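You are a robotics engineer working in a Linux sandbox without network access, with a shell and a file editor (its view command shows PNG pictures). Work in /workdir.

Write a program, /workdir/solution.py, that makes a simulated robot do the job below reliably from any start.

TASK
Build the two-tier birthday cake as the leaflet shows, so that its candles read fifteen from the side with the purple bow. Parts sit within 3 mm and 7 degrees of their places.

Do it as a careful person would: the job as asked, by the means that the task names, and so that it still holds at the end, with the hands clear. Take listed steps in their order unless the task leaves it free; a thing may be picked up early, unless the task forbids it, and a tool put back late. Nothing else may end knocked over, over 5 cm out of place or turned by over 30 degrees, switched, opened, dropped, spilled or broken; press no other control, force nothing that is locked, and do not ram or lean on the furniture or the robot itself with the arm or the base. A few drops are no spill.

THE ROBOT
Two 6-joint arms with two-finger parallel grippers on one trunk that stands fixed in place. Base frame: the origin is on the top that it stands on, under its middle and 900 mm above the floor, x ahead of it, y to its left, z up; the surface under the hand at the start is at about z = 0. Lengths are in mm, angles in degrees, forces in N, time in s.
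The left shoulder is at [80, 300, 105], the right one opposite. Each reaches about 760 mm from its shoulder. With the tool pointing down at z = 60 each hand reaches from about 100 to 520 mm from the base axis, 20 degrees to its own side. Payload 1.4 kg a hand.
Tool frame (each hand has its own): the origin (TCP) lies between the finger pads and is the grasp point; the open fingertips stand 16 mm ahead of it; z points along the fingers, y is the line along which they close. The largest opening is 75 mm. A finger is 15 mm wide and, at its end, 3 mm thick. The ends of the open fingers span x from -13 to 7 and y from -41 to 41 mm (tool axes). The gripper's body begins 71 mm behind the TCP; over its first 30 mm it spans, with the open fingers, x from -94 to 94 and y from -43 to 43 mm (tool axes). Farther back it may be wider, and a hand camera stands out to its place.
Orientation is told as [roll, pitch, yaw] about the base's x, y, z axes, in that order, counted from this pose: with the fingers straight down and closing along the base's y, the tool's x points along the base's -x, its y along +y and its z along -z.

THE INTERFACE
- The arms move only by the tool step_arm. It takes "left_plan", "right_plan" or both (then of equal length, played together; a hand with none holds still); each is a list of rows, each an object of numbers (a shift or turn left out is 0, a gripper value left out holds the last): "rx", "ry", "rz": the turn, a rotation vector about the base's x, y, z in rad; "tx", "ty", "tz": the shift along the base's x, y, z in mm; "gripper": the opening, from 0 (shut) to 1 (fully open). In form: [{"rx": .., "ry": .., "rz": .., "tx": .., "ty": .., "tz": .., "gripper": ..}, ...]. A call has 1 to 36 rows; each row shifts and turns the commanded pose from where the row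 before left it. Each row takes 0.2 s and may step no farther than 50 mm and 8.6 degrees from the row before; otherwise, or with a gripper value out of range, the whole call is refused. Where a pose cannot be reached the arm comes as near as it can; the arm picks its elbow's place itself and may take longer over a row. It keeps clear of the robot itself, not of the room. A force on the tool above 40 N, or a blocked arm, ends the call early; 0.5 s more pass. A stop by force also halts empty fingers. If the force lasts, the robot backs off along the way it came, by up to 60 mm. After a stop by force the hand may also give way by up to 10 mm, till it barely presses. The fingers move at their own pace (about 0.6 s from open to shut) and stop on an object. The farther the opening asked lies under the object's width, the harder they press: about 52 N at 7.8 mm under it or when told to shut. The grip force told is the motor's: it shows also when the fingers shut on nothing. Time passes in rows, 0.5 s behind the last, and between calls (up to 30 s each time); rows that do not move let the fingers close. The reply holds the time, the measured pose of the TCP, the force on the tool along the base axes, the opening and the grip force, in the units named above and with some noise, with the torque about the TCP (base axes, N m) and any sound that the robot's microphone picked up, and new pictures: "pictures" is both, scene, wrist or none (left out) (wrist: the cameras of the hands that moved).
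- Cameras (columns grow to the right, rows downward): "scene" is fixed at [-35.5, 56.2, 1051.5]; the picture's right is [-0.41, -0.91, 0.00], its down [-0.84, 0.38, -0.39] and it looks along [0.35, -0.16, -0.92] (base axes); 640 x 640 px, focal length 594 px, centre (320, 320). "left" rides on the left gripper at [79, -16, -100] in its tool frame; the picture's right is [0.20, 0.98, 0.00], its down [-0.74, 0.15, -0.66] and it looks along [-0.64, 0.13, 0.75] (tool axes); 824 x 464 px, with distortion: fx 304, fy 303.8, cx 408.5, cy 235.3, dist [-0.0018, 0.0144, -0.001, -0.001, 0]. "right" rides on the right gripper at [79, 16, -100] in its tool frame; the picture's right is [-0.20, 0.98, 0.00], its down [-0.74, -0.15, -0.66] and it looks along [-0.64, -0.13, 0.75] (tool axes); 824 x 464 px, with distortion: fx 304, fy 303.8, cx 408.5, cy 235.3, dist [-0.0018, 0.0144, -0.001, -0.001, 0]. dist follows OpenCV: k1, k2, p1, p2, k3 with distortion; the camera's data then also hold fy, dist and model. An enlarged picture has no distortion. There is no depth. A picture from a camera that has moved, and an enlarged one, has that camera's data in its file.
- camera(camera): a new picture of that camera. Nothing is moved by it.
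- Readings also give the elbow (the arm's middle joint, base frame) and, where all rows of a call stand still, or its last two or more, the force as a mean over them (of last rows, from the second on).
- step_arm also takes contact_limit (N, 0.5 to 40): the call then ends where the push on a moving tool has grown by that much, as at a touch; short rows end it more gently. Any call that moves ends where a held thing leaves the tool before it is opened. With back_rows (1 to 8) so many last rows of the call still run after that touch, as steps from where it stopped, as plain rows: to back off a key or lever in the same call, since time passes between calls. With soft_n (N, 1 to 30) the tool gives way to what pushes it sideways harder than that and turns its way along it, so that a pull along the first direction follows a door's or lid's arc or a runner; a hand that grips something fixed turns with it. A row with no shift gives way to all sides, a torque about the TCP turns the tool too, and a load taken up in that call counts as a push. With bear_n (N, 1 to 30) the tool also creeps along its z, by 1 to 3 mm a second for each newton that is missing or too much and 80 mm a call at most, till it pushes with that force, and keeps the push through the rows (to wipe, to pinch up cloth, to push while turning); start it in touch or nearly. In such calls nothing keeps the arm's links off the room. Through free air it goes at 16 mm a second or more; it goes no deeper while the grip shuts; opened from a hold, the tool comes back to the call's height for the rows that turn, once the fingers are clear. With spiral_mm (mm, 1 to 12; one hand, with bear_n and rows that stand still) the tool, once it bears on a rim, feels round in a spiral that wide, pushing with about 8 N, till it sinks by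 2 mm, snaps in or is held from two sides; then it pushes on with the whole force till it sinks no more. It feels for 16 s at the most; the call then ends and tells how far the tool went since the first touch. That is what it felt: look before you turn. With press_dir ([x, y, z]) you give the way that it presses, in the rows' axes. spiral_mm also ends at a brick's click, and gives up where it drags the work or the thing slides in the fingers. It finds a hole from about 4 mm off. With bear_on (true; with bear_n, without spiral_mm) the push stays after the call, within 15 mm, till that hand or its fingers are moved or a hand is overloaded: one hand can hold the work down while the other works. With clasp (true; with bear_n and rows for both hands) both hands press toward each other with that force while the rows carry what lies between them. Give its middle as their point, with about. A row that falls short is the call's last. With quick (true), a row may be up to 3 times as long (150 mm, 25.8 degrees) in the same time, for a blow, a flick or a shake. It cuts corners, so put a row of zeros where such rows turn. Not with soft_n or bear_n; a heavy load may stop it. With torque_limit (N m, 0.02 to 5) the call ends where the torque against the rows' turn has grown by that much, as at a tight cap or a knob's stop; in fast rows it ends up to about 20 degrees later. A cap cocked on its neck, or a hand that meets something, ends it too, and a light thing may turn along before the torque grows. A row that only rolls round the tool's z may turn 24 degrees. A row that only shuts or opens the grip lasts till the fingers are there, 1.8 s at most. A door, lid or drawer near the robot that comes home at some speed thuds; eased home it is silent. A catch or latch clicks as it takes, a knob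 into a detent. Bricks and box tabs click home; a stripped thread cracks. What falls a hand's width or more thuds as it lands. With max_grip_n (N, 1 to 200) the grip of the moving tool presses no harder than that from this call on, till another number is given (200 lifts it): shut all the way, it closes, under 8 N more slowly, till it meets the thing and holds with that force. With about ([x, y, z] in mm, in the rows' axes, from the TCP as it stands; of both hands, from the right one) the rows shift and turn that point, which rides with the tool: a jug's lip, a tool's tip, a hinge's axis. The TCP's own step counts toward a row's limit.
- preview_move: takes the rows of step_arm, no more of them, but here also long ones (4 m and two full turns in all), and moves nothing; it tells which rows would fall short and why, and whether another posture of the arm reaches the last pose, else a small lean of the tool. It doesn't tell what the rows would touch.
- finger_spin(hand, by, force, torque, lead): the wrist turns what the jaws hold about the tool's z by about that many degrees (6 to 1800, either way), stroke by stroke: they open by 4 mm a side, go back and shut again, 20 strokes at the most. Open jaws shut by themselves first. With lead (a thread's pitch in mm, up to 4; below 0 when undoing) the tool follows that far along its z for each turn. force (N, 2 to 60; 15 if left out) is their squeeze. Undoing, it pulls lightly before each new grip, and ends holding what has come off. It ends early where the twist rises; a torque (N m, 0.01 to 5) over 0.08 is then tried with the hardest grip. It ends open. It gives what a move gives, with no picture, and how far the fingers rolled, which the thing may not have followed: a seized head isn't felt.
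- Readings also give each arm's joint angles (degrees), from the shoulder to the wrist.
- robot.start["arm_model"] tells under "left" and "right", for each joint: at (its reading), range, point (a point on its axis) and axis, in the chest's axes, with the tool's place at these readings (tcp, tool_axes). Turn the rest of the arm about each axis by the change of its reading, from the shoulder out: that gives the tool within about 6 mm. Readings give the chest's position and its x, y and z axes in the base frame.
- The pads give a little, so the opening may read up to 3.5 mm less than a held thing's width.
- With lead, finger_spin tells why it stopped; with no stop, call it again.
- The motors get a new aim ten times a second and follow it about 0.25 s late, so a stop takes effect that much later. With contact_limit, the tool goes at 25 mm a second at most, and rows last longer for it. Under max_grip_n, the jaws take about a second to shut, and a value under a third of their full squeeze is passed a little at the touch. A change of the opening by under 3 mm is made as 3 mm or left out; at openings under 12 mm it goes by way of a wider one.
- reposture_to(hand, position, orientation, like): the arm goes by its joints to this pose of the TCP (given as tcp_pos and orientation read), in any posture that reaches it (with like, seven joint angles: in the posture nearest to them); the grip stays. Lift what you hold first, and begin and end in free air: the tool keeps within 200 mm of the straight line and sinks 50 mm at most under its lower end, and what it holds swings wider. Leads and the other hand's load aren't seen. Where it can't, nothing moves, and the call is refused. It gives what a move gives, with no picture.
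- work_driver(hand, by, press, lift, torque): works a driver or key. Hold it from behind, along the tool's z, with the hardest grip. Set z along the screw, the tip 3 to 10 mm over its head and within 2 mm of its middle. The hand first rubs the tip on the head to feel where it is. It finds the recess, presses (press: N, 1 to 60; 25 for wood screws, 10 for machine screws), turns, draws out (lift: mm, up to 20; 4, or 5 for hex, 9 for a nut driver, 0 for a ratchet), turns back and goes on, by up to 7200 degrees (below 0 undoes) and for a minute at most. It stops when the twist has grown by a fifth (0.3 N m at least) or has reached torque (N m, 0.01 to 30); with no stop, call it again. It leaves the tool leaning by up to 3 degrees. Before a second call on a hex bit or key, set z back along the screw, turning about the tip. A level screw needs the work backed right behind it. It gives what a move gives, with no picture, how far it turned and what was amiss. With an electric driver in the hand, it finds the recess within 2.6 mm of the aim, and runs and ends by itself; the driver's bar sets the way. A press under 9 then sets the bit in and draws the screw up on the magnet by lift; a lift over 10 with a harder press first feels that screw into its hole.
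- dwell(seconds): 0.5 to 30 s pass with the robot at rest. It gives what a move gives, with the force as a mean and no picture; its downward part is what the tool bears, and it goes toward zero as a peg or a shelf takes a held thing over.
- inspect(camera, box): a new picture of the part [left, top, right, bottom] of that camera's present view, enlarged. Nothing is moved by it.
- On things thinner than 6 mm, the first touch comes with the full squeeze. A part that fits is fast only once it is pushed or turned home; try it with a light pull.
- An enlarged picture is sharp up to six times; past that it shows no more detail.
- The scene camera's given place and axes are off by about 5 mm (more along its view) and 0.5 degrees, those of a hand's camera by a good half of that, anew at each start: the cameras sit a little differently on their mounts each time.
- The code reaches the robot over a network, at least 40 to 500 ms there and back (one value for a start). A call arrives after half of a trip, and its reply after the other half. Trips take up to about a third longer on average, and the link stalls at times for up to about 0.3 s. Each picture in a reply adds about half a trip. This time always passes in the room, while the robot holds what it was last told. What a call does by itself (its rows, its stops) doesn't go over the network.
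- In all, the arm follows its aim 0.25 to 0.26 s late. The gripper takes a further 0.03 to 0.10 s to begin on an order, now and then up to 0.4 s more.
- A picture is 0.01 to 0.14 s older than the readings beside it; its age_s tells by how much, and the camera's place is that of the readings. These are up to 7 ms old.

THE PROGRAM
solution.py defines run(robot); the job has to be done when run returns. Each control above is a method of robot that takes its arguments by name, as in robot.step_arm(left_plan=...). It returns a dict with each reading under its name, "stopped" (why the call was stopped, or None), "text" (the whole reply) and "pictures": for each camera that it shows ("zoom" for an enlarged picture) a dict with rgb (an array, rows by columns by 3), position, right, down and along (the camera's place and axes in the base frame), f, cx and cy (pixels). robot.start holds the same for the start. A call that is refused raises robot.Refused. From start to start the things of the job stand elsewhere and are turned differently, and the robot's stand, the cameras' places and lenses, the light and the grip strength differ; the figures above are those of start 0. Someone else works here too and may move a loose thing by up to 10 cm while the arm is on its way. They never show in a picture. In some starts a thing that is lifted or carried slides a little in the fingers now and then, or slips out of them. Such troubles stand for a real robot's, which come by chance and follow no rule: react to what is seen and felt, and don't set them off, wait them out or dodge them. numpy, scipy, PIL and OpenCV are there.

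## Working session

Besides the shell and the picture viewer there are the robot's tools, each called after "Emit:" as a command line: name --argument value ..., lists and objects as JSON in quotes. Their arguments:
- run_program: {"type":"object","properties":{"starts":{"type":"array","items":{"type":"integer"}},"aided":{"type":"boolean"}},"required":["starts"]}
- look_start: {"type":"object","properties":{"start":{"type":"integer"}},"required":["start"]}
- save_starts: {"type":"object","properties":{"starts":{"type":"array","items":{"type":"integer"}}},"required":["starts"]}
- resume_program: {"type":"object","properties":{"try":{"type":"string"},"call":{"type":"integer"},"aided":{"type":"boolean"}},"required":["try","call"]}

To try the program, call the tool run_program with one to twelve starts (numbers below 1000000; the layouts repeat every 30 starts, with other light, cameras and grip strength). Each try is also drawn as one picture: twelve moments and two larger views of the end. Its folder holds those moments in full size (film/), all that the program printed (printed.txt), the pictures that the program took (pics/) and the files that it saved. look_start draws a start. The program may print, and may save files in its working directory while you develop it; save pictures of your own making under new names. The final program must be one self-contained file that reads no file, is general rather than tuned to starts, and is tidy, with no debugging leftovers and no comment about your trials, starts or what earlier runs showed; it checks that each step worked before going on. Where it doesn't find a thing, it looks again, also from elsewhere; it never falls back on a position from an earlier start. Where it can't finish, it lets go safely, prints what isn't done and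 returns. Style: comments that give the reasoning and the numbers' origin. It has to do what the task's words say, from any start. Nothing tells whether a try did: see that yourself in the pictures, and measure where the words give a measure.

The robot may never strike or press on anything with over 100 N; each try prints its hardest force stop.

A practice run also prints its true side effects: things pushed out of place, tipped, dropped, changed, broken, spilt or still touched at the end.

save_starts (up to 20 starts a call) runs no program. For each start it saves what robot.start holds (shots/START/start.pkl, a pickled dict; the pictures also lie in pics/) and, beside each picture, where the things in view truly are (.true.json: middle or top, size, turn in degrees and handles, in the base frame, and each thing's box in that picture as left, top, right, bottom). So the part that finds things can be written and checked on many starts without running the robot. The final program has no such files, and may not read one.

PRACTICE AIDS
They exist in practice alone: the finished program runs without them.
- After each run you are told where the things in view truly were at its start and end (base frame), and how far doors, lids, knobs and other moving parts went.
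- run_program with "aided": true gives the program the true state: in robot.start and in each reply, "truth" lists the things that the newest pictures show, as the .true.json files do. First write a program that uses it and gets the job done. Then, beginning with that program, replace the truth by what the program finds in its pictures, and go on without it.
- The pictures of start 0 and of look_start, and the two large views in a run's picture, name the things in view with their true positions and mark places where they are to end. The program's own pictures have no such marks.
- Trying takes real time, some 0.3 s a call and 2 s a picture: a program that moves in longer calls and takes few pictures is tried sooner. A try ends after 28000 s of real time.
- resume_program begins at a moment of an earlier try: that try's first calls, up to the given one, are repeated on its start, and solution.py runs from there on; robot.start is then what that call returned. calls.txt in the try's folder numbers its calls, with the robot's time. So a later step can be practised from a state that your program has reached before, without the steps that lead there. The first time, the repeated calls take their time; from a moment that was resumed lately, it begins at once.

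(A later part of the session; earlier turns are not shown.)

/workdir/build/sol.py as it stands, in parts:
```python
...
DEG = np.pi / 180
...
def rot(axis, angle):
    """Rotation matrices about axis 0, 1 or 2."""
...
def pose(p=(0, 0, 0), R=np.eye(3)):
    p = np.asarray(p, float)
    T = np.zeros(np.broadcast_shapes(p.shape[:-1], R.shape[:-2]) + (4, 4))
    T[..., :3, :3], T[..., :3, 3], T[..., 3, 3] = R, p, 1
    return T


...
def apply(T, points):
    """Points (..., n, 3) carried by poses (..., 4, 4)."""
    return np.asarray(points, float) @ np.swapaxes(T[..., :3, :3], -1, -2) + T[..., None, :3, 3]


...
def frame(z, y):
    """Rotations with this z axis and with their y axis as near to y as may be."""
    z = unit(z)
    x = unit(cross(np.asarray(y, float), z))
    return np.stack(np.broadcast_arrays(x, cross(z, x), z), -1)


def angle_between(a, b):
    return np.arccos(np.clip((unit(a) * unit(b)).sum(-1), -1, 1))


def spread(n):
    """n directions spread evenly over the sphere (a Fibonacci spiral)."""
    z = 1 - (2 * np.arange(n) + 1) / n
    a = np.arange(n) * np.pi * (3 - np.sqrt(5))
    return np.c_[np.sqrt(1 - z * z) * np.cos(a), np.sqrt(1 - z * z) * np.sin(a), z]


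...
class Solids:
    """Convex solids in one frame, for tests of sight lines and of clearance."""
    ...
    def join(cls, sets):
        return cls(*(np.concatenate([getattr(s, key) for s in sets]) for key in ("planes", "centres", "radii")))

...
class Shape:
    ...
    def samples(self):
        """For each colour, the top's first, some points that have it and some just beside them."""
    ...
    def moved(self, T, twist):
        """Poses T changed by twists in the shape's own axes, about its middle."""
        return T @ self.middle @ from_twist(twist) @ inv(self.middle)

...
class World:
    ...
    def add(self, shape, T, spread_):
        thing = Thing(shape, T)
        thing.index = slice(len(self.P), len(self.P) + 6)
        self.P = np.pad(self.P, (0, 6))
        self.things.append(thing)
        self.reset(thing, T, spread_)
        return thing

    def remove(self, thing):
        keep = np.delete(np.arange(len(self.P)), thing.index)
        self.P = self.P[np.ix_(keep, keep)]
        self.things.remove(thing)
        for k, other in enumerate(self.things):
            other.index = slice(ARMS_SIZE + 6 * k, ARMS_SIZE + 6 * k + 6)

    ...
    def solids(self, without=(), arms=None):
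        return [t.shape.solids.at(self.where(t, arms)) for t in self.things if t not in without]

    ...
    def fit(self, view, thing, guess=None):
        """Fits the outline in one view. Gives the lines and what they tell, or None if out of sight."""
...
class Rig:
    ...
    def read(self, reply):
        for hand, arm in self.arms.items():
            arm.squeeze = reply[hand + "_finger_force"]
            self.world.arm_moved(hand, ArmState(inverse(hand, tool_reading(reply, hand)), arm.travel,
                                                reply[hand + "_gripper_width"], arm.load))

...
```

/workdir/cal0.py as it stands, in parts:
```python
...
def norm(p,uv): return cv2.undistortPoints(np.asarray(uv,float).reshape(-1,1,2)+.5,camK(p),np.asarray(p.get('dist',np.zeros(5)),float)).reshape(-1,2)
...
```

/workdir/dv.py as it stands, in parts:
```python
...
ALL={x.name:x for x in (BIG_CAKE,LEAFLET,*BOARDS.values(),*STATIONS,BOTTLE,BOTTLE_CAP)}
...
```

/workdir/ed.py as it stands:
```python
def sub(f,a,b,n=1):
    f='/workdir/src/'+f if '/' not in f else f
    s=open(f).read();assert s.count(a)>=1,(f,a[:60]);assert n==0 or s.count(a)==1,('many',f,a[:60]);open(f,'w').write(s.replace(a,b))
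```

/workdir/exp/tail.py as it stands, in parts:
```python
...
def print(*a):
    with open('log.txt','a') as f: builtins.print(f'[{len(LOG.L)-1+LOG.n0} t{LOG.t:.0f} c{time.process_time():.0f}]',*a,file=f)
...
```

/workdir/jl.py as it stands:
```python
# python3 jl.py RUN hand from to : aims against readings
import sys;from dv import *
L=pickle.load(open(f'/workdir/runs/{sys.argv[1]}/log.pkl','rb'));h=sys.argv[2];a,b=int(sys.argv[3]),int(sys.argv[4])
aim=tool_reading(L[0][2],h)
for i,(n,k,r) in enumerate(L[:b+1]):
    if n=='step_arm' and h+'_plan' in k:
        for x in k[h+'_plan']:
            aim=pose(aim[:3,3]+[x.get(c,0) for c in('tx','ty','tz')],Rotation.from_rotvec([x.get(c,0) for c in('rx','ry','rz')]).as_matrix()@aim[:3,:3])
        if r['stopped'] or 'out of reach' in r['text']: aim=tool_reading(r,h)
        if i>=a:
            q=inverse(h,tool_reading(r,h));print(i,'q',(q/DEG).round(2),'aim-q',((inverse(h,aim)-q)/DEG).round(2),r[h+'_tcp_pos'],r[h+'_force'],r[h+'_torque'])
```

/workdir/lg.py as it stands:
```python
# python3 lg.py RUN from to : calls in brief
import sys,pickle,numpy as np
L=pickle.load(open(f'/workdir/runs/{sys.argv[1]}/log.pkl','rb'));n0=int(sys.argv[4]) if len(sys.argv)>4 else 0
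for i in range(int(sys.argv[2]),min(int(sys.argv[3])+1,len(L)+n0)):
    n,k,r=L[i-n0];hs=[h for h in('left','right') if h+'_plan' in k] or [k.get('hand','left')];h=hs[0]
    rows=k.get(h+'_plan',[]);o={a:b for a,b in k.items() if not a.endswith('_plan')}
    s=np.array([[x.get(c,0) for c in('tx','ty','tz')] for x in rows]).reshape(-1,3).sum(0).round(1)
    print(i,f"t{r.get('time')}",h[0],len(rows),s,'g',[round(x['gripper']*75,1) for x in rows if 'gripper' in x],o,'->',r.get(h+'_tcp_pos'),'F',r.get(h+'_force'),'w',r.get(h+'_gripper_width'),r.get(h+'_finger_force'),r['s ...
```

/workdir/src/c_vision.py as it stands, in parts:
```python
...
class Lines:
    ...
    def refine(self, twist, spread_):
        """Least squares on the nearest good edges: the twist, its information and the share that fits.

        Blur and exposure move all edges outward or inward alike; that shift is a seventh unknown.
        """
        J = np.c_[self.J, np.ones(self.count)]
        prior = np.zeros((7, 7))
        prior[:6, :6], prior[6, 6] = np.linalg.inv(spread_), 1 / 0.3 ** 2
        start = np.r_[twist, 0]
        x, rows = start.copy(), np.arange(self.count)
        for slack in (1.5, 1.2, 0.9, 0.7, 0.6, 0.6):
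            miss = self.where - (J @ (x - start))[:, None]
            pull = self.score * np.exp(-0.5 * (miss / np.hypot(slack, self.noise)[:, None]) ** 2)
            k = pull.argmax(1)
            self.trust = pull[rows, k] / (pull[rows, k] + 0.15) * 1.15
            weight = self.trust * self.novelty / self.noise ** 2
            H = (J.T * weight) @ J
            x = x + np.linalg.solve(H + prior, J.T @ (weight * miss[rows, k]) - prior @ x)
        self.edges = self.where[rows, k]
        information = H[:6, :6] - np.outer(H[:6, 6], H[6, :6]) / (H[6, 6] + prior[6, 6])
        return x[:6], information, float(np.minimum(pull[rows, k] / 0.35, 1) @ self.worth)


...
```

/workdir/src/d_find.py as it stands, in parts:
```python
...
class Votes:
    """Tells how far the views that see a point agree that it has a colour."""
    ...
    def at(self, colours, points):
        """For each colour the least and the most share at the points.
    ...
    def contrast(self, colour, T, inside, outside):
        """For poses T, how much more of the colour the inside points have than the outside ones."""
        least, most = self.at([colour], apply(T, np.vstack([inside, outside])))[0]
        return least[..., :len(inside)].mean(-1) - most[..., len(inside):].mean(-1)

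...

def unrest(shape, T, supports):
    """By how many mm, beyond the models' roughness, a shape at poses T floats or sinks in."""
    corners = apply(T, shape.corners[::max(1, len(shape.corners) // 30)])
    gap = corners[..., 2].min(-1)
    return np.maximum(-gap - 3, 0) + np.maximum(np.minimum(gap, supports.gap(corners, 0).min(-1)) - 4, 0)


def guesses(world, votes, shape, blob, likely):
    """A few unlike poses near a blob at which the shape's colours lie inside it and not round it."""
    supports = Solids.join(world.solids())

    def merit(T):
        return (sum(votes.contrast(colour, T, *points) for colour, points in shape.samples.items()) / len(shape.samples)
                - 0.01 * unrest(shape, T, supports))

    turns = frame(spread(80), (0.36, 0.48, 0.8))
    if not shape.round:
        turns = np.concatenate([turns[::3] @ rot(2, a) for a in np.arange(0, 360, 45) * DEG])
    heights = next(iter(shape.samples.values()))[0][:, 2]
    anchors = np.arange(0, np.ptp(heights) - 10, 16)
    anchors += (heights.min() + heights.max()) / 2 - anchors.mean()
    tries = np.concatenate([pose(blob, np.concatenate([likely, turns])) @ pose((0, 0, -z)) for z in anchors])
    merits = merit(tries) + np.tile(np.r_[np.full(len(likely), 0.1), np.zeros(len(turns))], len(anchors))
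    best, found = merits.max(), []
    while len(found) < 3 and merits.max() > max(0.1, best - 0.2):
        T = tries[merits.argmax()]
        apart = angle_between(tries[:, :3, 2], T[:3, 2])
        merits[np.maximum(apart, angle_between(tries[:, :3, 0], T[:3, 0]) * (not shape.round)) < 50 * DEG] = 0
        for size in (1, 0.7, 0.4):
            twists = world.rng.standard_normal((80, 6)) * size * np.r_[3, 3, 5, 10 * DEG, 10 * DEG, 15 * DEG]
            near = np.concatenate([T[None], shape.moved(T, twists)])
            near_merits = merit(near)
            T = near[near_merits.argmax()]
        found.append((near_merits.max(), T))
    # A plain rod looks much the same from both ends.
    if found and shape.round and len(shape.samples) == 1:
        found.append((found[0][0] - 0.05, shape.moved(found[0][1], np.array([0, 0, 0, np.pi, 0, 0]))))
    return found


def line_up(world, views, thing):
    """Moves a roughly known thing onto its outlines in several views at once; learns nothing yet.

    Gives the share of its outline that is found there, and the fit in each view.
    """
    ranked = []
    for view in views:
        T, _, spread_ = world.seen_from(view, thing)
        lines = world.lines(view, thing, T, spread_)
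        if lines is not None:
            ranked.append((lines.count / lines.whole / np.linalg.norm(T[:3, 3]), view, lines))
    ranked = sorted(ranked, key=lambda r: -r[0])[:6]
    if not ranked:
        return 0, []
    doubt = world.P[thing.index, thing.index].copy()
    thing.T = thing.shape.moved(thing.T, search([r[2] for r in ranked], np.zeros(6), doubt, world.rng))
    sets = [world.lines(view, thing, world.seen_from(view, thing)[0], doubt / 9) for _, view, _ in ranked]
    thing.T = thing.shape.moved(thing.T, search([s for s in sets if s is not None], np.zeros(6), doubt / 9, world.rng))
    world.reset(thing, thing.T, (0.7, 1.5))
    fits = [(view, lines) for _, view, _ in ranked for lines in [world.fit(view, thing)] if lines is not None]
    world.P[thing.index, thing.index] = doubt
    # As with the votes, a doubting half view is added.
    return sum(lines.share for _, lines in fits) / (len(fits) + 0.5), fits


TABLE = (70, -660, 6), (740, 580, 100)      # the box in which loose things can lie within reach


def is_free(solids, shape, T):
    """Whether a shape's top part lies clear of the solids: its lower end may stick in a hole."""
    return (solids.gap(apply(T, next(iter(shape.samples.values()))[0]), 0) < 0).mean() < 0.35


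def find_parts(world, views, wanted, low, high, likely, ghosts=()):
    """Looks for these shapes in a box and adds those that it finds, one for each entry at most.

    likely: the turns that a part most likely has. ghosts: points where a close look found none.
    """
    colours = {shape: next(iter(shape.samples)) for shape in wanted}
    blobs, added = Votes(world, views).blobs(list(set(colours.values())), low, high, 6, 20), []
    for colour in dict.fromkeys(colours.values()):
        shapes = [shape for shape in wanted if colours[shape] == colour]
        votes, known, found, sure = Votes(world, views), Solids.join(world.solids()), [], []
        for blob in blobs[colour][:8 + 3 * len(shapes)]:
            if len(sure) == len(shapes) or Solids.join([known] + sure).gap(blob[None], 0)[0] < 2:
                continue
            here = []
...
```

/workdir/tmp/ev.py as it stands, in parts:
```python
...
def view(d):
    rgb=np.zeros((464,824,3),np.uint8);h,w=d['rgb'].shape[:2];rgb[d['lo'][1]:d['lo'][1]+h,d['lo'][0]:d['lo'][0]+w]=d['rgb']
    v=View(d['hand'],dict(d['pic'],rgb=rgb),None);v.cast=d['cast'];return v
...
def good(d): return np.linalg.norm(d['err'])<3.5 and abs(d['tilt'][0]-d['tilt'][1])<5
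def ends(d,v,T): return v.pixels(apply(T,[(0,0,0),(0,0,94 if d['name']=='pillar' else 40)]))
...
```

View /workdir/tmp/a.png

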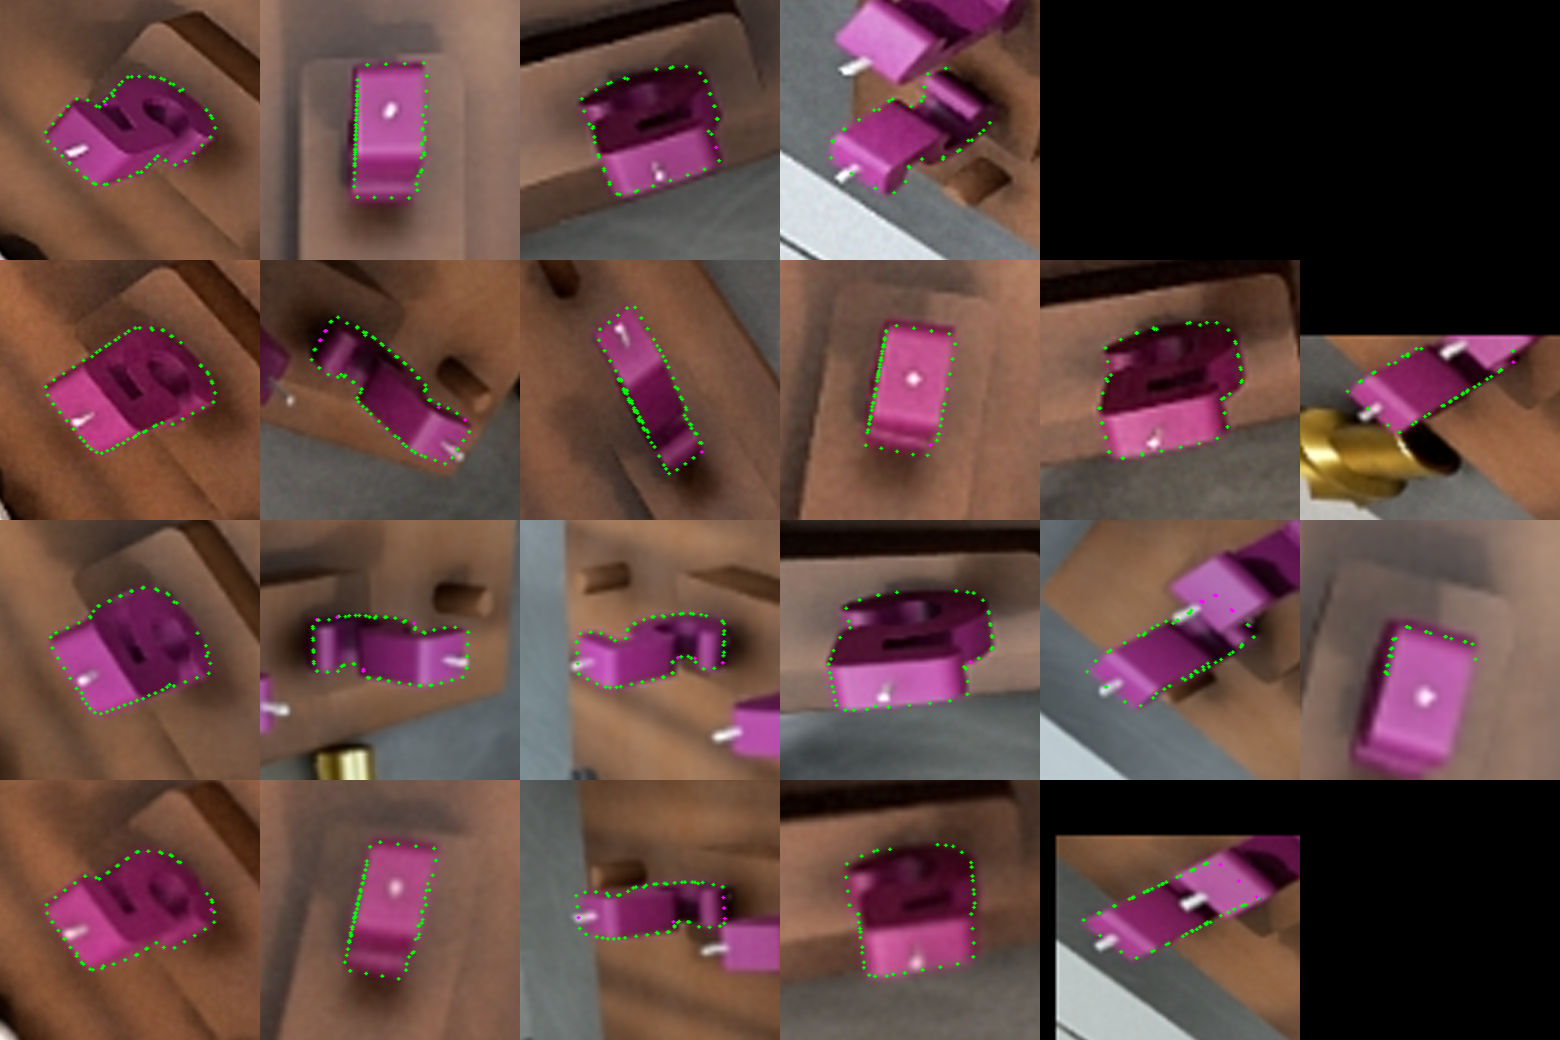

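```bash
cd /workdir; python3 - <<'E'
from ed import sub
s=open('src/d_find.py').read()
a=s.index("    heights = next(iter(shape.samples.values()))[0][:, 2]");b=s.index("def line_up")
s=s[:a]+'''    heights = next(iter(shape.samples.values()))[0][:, 2]
    anchors, centre = np.arange(0, np.ptp(heights) - 10, 16), (heights.min() + heights.max()) / 2

    def tries_with(turns):
        return np.concatenate([pose(blob, turns) @ pose((0, 0, -z)) for z in anchors + centre - anchors.mean()])

    def improved(T, turn):
        for size in (1, 0.7, 0.4):
            twists = world.rng.standard_normal((80, 6)) * size * np.r_[3, 3, 5, turn, turn, 1.5 * turn]
            near = np.concatenate([T[None], shape.moved(T, twists)])
            T = near[merit(near).argmax()]
        return T

    tries = tries_with(turns)
    merits = merit(tries)
    best, found = merits.max(), []
    while len(found) < 3 and merits.max() > max(0.1, best - 0.2):
        T = tries[merits.argmax()]
        apart = angle_between(tries[:, :3, 2], T[:3, 2])
        merits[np.maximum(apart, angle_between(tries[:, :3, 0], T[:3, 0]) * (not shape.round)) < 50 * DEG] = 0
        found.append(improved(T, 10 * DEG))
    if found:
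        # Most parts look much the same upside down.
        found.append(found[0] @ pose((0, 0, 2 * centre), rot(0, np.pi)))
        tries = tries_with(likely)
        found.append(improved(tries[merit(tries).argmax()], 0))
    return found


'''+s[b:]
a=s.index("    colours = {shape: next(iter(shape.samples)) for shape in wanted}")
s=s[:a]+'''    def tested(shape, T):
        # The colours tell least about where a part lies along its own axis.
        thing = world.add(shape, T, (3, 3, 7, 8, 8, 8))
        share = line_up(world, views, thing)[0]
        world.remove(thing)
        return share + colour_merit(votes, known, shape, thing.T[None])[0] / 2, shape, thing.T

    def rank(fit):
        """Of two good fits the one with a likely turn comes first."""
        return fit[0] + 0.1 * (np.abs(likely - fit[2][:3, :3]).max((1, 2)).min() < 0.2)

    colours = {shape: next(iter(shape.samples)) for shape in wanted}
    blobs, added = Votes(world, views).blobs(list(set(colours.values())), low, high, 6, 20), []
    for colour in dict.fromkeys(colours.values()):
        shapes = [shape for shape in wanted if colours[shape] == colour]
        votes, known, found, sure = Votes(world, views), Solids.join(world.solids()), [], []
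        for blob in blobs[colour][:8 + 3 * len(shapes)]:
            if len(sure) == len(shapes) or Solids.join([known] + sure).gap(blob[None], 0)[0] < 2:
                continue
            here = [tested(shape, T) for shape in dict.fromkeys(shapes) for T in guesses(world, votes, known, shape, blob, likely)]
            # The search is a random one: going on from the best fit often finds a better.
            for _ in range(3):
                here += [tested(shape, T) for score, shape, T in sorted(here, key=rank)[-1:] if score > 0.5]
            found += here
            sure += [shape.solids.at(T) for score, shape, T in sorted(here, key=rank)[-1:]
                     if score > SURE and is_free(Solids.join([known] + sure), shape, T)]
        for score, shape, T in sorted(found, key=rank, reverse=True):
            doubted = any(np.linalg.norm((T @ shape.middle)[:3, 3] - ghost) < 25 for ghost in ghosts)
            if score > (SURE if doubted else 0.6) and shape in shapes and is_free(Solids.join(world.solids()), shape, T):
                shapes.remove(shape)
                added.append(world.add(shape, T, (2, 5)))
                added[-1].score = score
    return added
'''
a=s.index("def unrest");b=s.index("    turns = frame(spread(80)")
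s=s[:a]+'''def colour_merit(votes, supports, shape, T):
    """For poses T, how far the shape's colours lie inside it and not round it.

    A hundredth is taken off for each mm, beyond the models' roughness, that it floats or sinks in.
    """
    corners = apply(T, shape.corners[::max(1, len(shape.corners) // 30)])
    gap = corners[..., 2].min(-1)
    unrest = np.maximum(-gap - 3, 0) + np.maximum(np.minimum(gap, supports.gap(corners, 0).min(-1)) - 4, 0)
    return np.mean([votes.contrast(colour, T, *points) for colour, points in shape.samples.items()], axis=0) - 0.01 * unrest


def guesses(world, votes, supports, shape, blob, likely):
    """A few unlike poses near a blob that suit the shape's colours."""
    merit = functools.partial(colour_merit, votes, supports, shape)
'''+s[b:]
s=s.replace("TABLE = (70, -660, 6), (740, 580, 100)      # the box in which loose things can lie within reach\n","TABLE = (70, -660, 6), (740, 580, 100)      # the box in which loose things can lie within reach\nSURE = 0.92          # a score that true finds nearly always reach, and wrong ones nearly never\n")
open('src/d_find.py','w').write(s)
E
python3 -c "import dv"; time (ls -d runs/017_start* | xargs -n1 basename | xargs -P2 -n6 python3 tmp/fe.py 2>&1 | sort | sed 's/off \[[^]]*\]//')
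```

```text
start84 17  sm {'can': 1.11, 'yel': 1.02, 'red': 0.95, 'pil': 1.04, 'cro': 1.07} MISS [] BAD ['red rose s0.62 e[ 12.   4. -18.] t35/139'] 38s
start85 16  sm {'can': 1.17, 'yel': 1.15, 'red': 1.17, 'pil': 0.99, 'cro': 0.95} MISS [('red rose', 1)] BAD [] 39s
start86 17  sm {'can': 1.09, 'yel': 1.0, 'red': 0.86, 'pil': 1.06, 'cro': 1.01} MISS [] BAD ['red rose s0.80 e[ -1.  -0. -22.] t1/180'] 39s
start87 17  sm {'can': 1.1, 'yel': 1.16, 'red': 1.08, 'pil': 1.03, 'cro': 0.98} MISS [] BAD [] 42s
start88 17  sm {'can': 1.14, 'yel': 1.14, 'red': 1.18, 'pil': 1.03, 'cro': 1.0} MISS [] BAD ['pillar s1.07 e[-1. -0.  4.] t3/0'] 39s
start89 17  sm {'can': 1.13, 'yel': 1.02, 'red': 1.04, 'pil': 1.01, 'cro': 1.06} MISS [] BAD [] 41s
start90 17  sm {'can': 1.12, 'yel': 1.06, 'red': 1.18, 'pil': 1.06, 'cro': 0.96} MISS [] BAD [] 29s
start91 16  sm {'can': 1.16, 'yel': 0.94, 'red': 1.17, 'pil': 1.0, 'cro': 1.04} MISS [('red rose', 1)] BAD [] 30s
start92 17  sm {'can': 1.15, 'yel': 1.15, 'pil': 1.07, 'cro': 0.92} MISS [] BAD ['red rose s0.97 e[-2. -1. -5.] t139/137', 'red rose s0.80 e[-8.  9. -8.] t12/65'] 39s
start93 17  sm {'can': 1.11, 'yel': 1.07, 'red': 1.11, 'pil': 1.02, 'cro': 0.95} MISS [] BAD [] 33s
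start94 17  sm {'can': 1.15, 'yel': 1.24, 'red': 0.91, 'pil': 1.04, 'cro': 0.91} MISS [] BAD ['yellow rose s0.61 e[-4.  2. -5.] t16/48'] 43s
start95 17  sm {'can': 1.15, 'yel': 1.09, 'red': 1.12, 'pil': 1.02, 'cro': 0.8} MISS [] BAD [] 47s
real	3m58.527s
user	7m32.690s
sys	0m2.945s
```

```bash
cd /workdir; p(){ awk -v a=$2 -v b=$3 '{n=substr($1,2)+0; if(n>=a&&n<=b)print}' runs/$1/log.txt | cut -c1-200; }; p 017_start94 443 456; python3 lg.py 017_start94 447 454 | cut -c1-420; python3 jl.py 017_start94 left 447 454 | cut -c1-150; for x in "87 243" "89 87" "93 214"; do set -- $x; p 017_start$1 $(($2-5)) $2; python3 lg.py 017_start$1 $(($2-1)) $2 | cut -c1-520; done
```

```text
[443 t924 c52]   see r yellow rose left 0.91 n97/123 s1.0 [-2.3  0.8  0.9  0.  -2.1 -0. ] err [-1.5 -3.6  0.7] tilt 2/2
[443 t924 c52]   see l yellow rose left 0.43 n126/141 s0.9 [ 0.9  0.9 -0.8 -0.2  0.4  0. ] err [-1.6 -3.5  0.6] tilt 2/2
[443 t924 c52] gauge True (0s)
[445 t926 c52]   see r large cake  0.64 n49/202 s0.7 [-0.1 -0.1  0.  -0.   0.   0. ] err [ 0.4 -1.4  0.1] tilt 0/0
[446 t927 c52]   see r yellow rose left 0.92 n96/122 s1.1 [-0.8  0.2 -0.   0.2  0.  -0. ] err [-0.9 -3.3  0.1] tilt 0/2
[446 t927 c52]   see l yellow rose left 0.42 n127/141 s1.3 [ 1.3  1.  -0.9 -0.2  0.3  0. ] err [-0.9 -3.2  0.9] tilt 1/2
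[446 t927 c52] gauge True (0s)
[447 t928 c52] poke (array([-0.5, -0.4, -7.1]), [-2.0, 1.5, 0.7]) (0s)
[452 t935 c52]   see r yellow rose left 0.88 n45/113 s0.5 [ 0.2 -0.4  0.1 -1.7 -0.9  0. ] err [-1.1  6.9 -2.3] tilt 39/3
[452 t935 c52] gauge True (1s)
[453 t941 c52] SETBACK the left arm stopped: stopped in row 25 (left hand): the force on the tool passed its limit at 46 N (the readings are from after the stop); the commanded pose is now the measure
[454 t943 c52] the left arm stopped: stopped in row 25 (left hand): the force on the tool passed its limit at 46 N (the readings are from after the stop); the commanded pose is now the measured one
[455 t944 c52] checkpoint 455
[455 t944 c55] plan_held yellow rose right cost 13.5 w5 z-0 lean 170 at [346. 145. 122.] (2s)
447 t928.4 l 2 [ 2.4 -3.  -9.7] g [] {} -> [192.6, -109.1, 118.4] F [-2.0, 1.5, 0.7] w 30.4 21.0  left joints allow a turn about the tool's z of: [110.0, -120.0]
448 t929.9 l 4 [-3.3  2.  -9.5] g [] {} -> [191.7, -108.8, 113.3] F [0.2, 0.2, 1.7] w 30.4 21.5  left joints allow a turn about the tool's z of: [110.0, -120.0]
449 t931.6 l 4 [-0.  -0.  -8.7] g [] {} -> [190.5, -109.4, 104.4] F [0.9, 0.1, 3.0] w 30.4 21.6  left joints allow a turn about the tool's z of: [110.0, -120.0]
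450 t932.9 l 3 [-0.3  0.  -5.1] g [] {} -> [190.5, -109.7, 102.0] F [-0.2, 0.7, 3.1] w 30.4 21.5  left joints allow a turn about the tool's z of: [110.0, -120.0]
451 t933.8 r 1 [0 0 0] g [] {'pictures': 'wrist'} -> [222.5, -196.7, 183.1] F [0.7, -1.8, 1.8] w 9.4 0.1  right joints allow a turn about the tool's z of: [90.0, -90.0]
452 t934.8 l 1 [0 0 0] g [] {'pictures': 'wrist'} -> [190.5, -109.7, 101.8] F [-0.4, 0.3, 2.7] w 30.4 21.2  left joints allow a turn about the tool's z of: [110.0, -120.0]
453 t941.0 l 36 [ -14.5   26.9 -180. ] g [] {} -> [200.1, -106.0, 124.1] F [0.9, 0.2, -0.3] w 30.2 26.4 stopped in row 25 (left hand): the force on the tool passed its limit at 46 N (the readings are from after the stop); the commanded pose is now the measured one left joints allow a turn about the tool's z of: [0.0, 0.0] stops so far: 1, the hardest at 46 N stopped in row 25 (left hand): the force on the tool passed
454 t942.6 l 4 [ 2.  -1.7 27.9] g [] {} -> [199.2, -104.7, 135.4] F [0.5, 1.1, -2.7] w 30.2 26.5  left joints allow a turn about the tool's z of: [40.0, -40.0] stops so far: 1, the hardest at 46 N
447 q [-64.36  -2.23 138.74 -28.19 -21.58  -5.04] aim-q [ 0.1   0.43  0.02 -0.09  0.01  0.18] [192.6, -109.1, 118.4] [-2.0, 1.5, 0.7] [-0.01, 0.0, -0.
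448 q [-64.5   -1.35 141.31 -33.67 -21.37  -4.72] aim-q [-0.53  0.53  1.5  -2.08  1.27  0.44] [191.7, -108.8, 113.3] [0.2, 0.2, 1.7] [0.06, 0.02, -0.0
449 q [-64.71   0.27 142.68 -37.07 -21.35  -4.94] aim-q [-0.47  0.41  1.18 -1.24  1.28 -0.68] [190.5, -109.4, 104.4] [0.9, 0.1, 3.0] [0.06, 0.09, -0.0
450 q [-64.78   0.73 142.91 -37.76 -21.26  -5.1 ] aim-q [-0.44  0.88  1.54 -2.07  1.2  -0.52] [190.5, -109.7, 102.0] [-0.2, 0.7, 3.1] [0.08, 0.1, 0.0]
452 q [-64.78   0.8  143.02 -38.03 -21.26  -5.12] aim-q [-0.44  0.82  1.43 -1.79  1.2  -0.5 ] [190.5, -109.7, 101.8] [-0.4, 0.3, 2.7] [0.05, 0.08, -0.
453 q [-61.83  16.86 154.08 -91.71 -23.1    4.29] aim-q [0. 0. 0. 0. 0. 0.] [200.1, -106.0, 124.1] [0.9, 0.2, -0.3] [0.1, 0.05, 0.0]
454 q [-61.88  12.22 153.92 -86.15 -23.09   4.01] aim-q [ 0.31 -2.07 -1.44  1.7  -0.33  0.33] [199.2, -104.7, 135.4] [0.5, 1.1, -2.7] [-0.08, 0.02, 0.
[239 t437 c33]   see r yellow rose left 0.69 n61/99 s0.6 [0.8 0.2 0.3 0.8 0.8 0. ] err [ 0.5  0.8 -1.5] tilt 1/1
[239 t437 c33]   see l yellow rose left 0.40 n58/124 s0.8 [-0.3  0.2 -0.6  0.2  1.1 -0. ] err [ 1.4  0.6 -1.4] tilt 1/1
[239 t437 c33] gauge True (0s)
[239 t437 c33] let go [ 0.9  0.3 -0.1] [-1.3, 0.9, 6.0]
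[243 t442 c33] SETBACK the left arm stopped: out of reach
[243 t442 c33] the left arm stopped: out of reach
[243 t442 c33] sits yellow rose True [ 0.6  0.3 -0.1] tilt 0.5 
[243 t442 c33] checkpoint 243
[243 t442 c34] plan_pick yellow rose left cost 9.6 w5 z11 lean 110 at None from [538. 111.  48.] tilt 133 (1s)
242 t441.1 l 5 [-26.4   5.8  45.7] g [] {} -> [154.1, -156.0, 118.1] F [1.1, 0.2, -3.0] w 39.7 0.1  left hand out of reach, approached as far as the arm can: row 4 (row 4: the arm would meet the other arm; short by 9.0 mm and 0.0 degrees) left joints allow a turn about the tool's z of: [0.0, -50.0]
243 t441.9 l 0 [0. 0. 0.] g [] {'hand': 'left', 'position': [154.1, -156.0, 118.1], 'orientation': [1.5, -46.0, -17.8], 'like': [88.9, 31.9, 0.0, 70.2, 61.2, 133.6, 65.1]} -> [154.6, -155.5, 117.8] F [-0.8, -0.7, 0.2] w 39.7 0.0  
[82 t228 c26]   see r pillar  0.91 n115/115 s1.1 [-0.2  0.1 -0.4 -0.  -0.2 -0. ] err [ 1.  -0.1 -0.8] tilt 1/0
[85 t233 c26] shut (23.1, 21.0) (0s)
[87 t236 c26] SETBACK the right arm stopped: out of reach
[87 t236 c26] the right arm stopped: out of reach
86 t235.2 r 7 [ 2.  -2.  46.3] g [] {} -> [265.7, 139.0, 138.1] F [-2.4, -6.7, -3.3] w 23.1 20.3  right hand out of reach, approached as far as the arm can: row 6 (row 6: the arm would meet the other arm; short by 8.0 mm and 0.0 degrees) right joints allow a turn about the tool's z of: [60.0, 0.0]
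87 t236.1 r 0 [0. 0. 0.] g [] {'hand': 'right', 'position': [265.7, 139.0, 138.1], 'orientation': [5.0, -31.5, 7.7], 'like': [69.2, 35.7, 0.0, 56.1, 67.3, 114.6, 55.5]} -> [265.4, 139.0, 138.7] F [0.8, 0.0, -0.2] w 23.1 20.5  
[209 t401 c44]   see r pillar  0.70 n77/113 s1.5 [-0.5  0.9 -1.3 -0.5 -0.6 -0. ] err [ 1.3 -0.7 -0.9] tilt 0/0
[209 t401 c44] sits pillar True [ 0.4 -0.6 -1.1] tilt 0.3 
[209 t401 c44] sits pillar True [ 0.4 -0.6 -1.1] tilt 0.3 
[209 t401 c44] checkpoint 209
[209 t401 c45] plan_pick red rose left cost 5.8 w30 z39 lean 60 at None from [153. 350.   0.] tilt 63 (0s)
[212 t409 c45]   see l red rose  0.96 n102/102 s0.3 [-0.  -0.3  0.6  0.2 -0.3 -0. ] err [-0.9  0.5 -0.4] tilt 64/65
[214 t411 c45] SETBACK the left arm stopped: out of reach
213 t409.9 l 3 [  5.3  -2.7 -20.8] g [44.0] {} -> [182.7, 370.5, 59.5] F [2.5, 1.2, -1.1] w 44.1 0.1  left hand out of reach, approached as far as the arm can: row 1 (row 1: the arm would meet the robot's body; short by 14.0 mm and 0.0 degrees) left joints allow a turn about the tool's z of: [100.0, 0.0]
214 t410.6 l 0 [0. 0. 0.] g [] {'hand': 'left', 'position': [182.7, 370.5, 59.5], 'orientation': [-9.3, -0.1, 11.5], 'like': [-33.4, -15.0, 0.0, 133.1, 65.3, 81.3, -22.2]} -> [183.2, 370.0, 59.4] F [0.5, 0.2, 0.6] w 44.1 0.0  
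```

```bash
cd /workdir; python3 - <<'E'
from ed import sub
sub('c_vision.py','''        return x[:6], information, float(np.minimum(pull[rows, k] / 0.35, 1) @ self.worth)
''','''        found = np.minimum(pull[rows, k] / 0.35, 1)
        self.found = {c: found[self.colours == c].mean() for c in set(self.colours) if (self.colours == c).sum() >= 12}
        return x[:6], information, float(found @ self.worth)
''')
E
cat > tmp/ev4.py <<'E'
import sys;sys.path.insert(0,'/workdir/tmp')
from ev import *
R=[];W=[];r2=np.random.default_rng(0)
for d in D:
    if 'rose' in d['name'] and good(d):
        v=view(d);sh=ALL[d['name']];l=fit(d,v,d['fit'],np.diag(np.r_[[.7]*3,[1.5*DEG]*2,1e-5]**2))
        if l is None or 'green' not in l.found: continue
        R.append(l.found['green']);a=r2.uniform(0,6.3)
        T=d['fit']@pose((0,0,35),rot(2,a)@rot(0,25*DEG)@rot(2,-a))@pose((0,0,-35))
        m=fit(d,v,T,np.diag(np.r_[[1]*3,[2*DEG]*2,1e-5]**2));mm=np.linalg.norm(d['fit'][:3,3])/304
        if m is not None and 'green' in m.found and np.linalg.norm(ends(d,v,m.T)-ends(d,v,l.T),axis=1).max()*mm>6: W.append((m.found['green'],m.share))
print(len(R),np.percentile(R,[1,3,5,10,25,50]),len(W),np.percentile(W,[25,50,75,90,97],axis=0).T)
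E
python3 tmp/ev4.py
```

```text
174 [0.69 0.79 0.83 0.85 0.9  0.94] 135 [[0.05 0.08 0.13 0.28 0.54]
 [0.45 0.48 0.51 0.58 0.72]]
```

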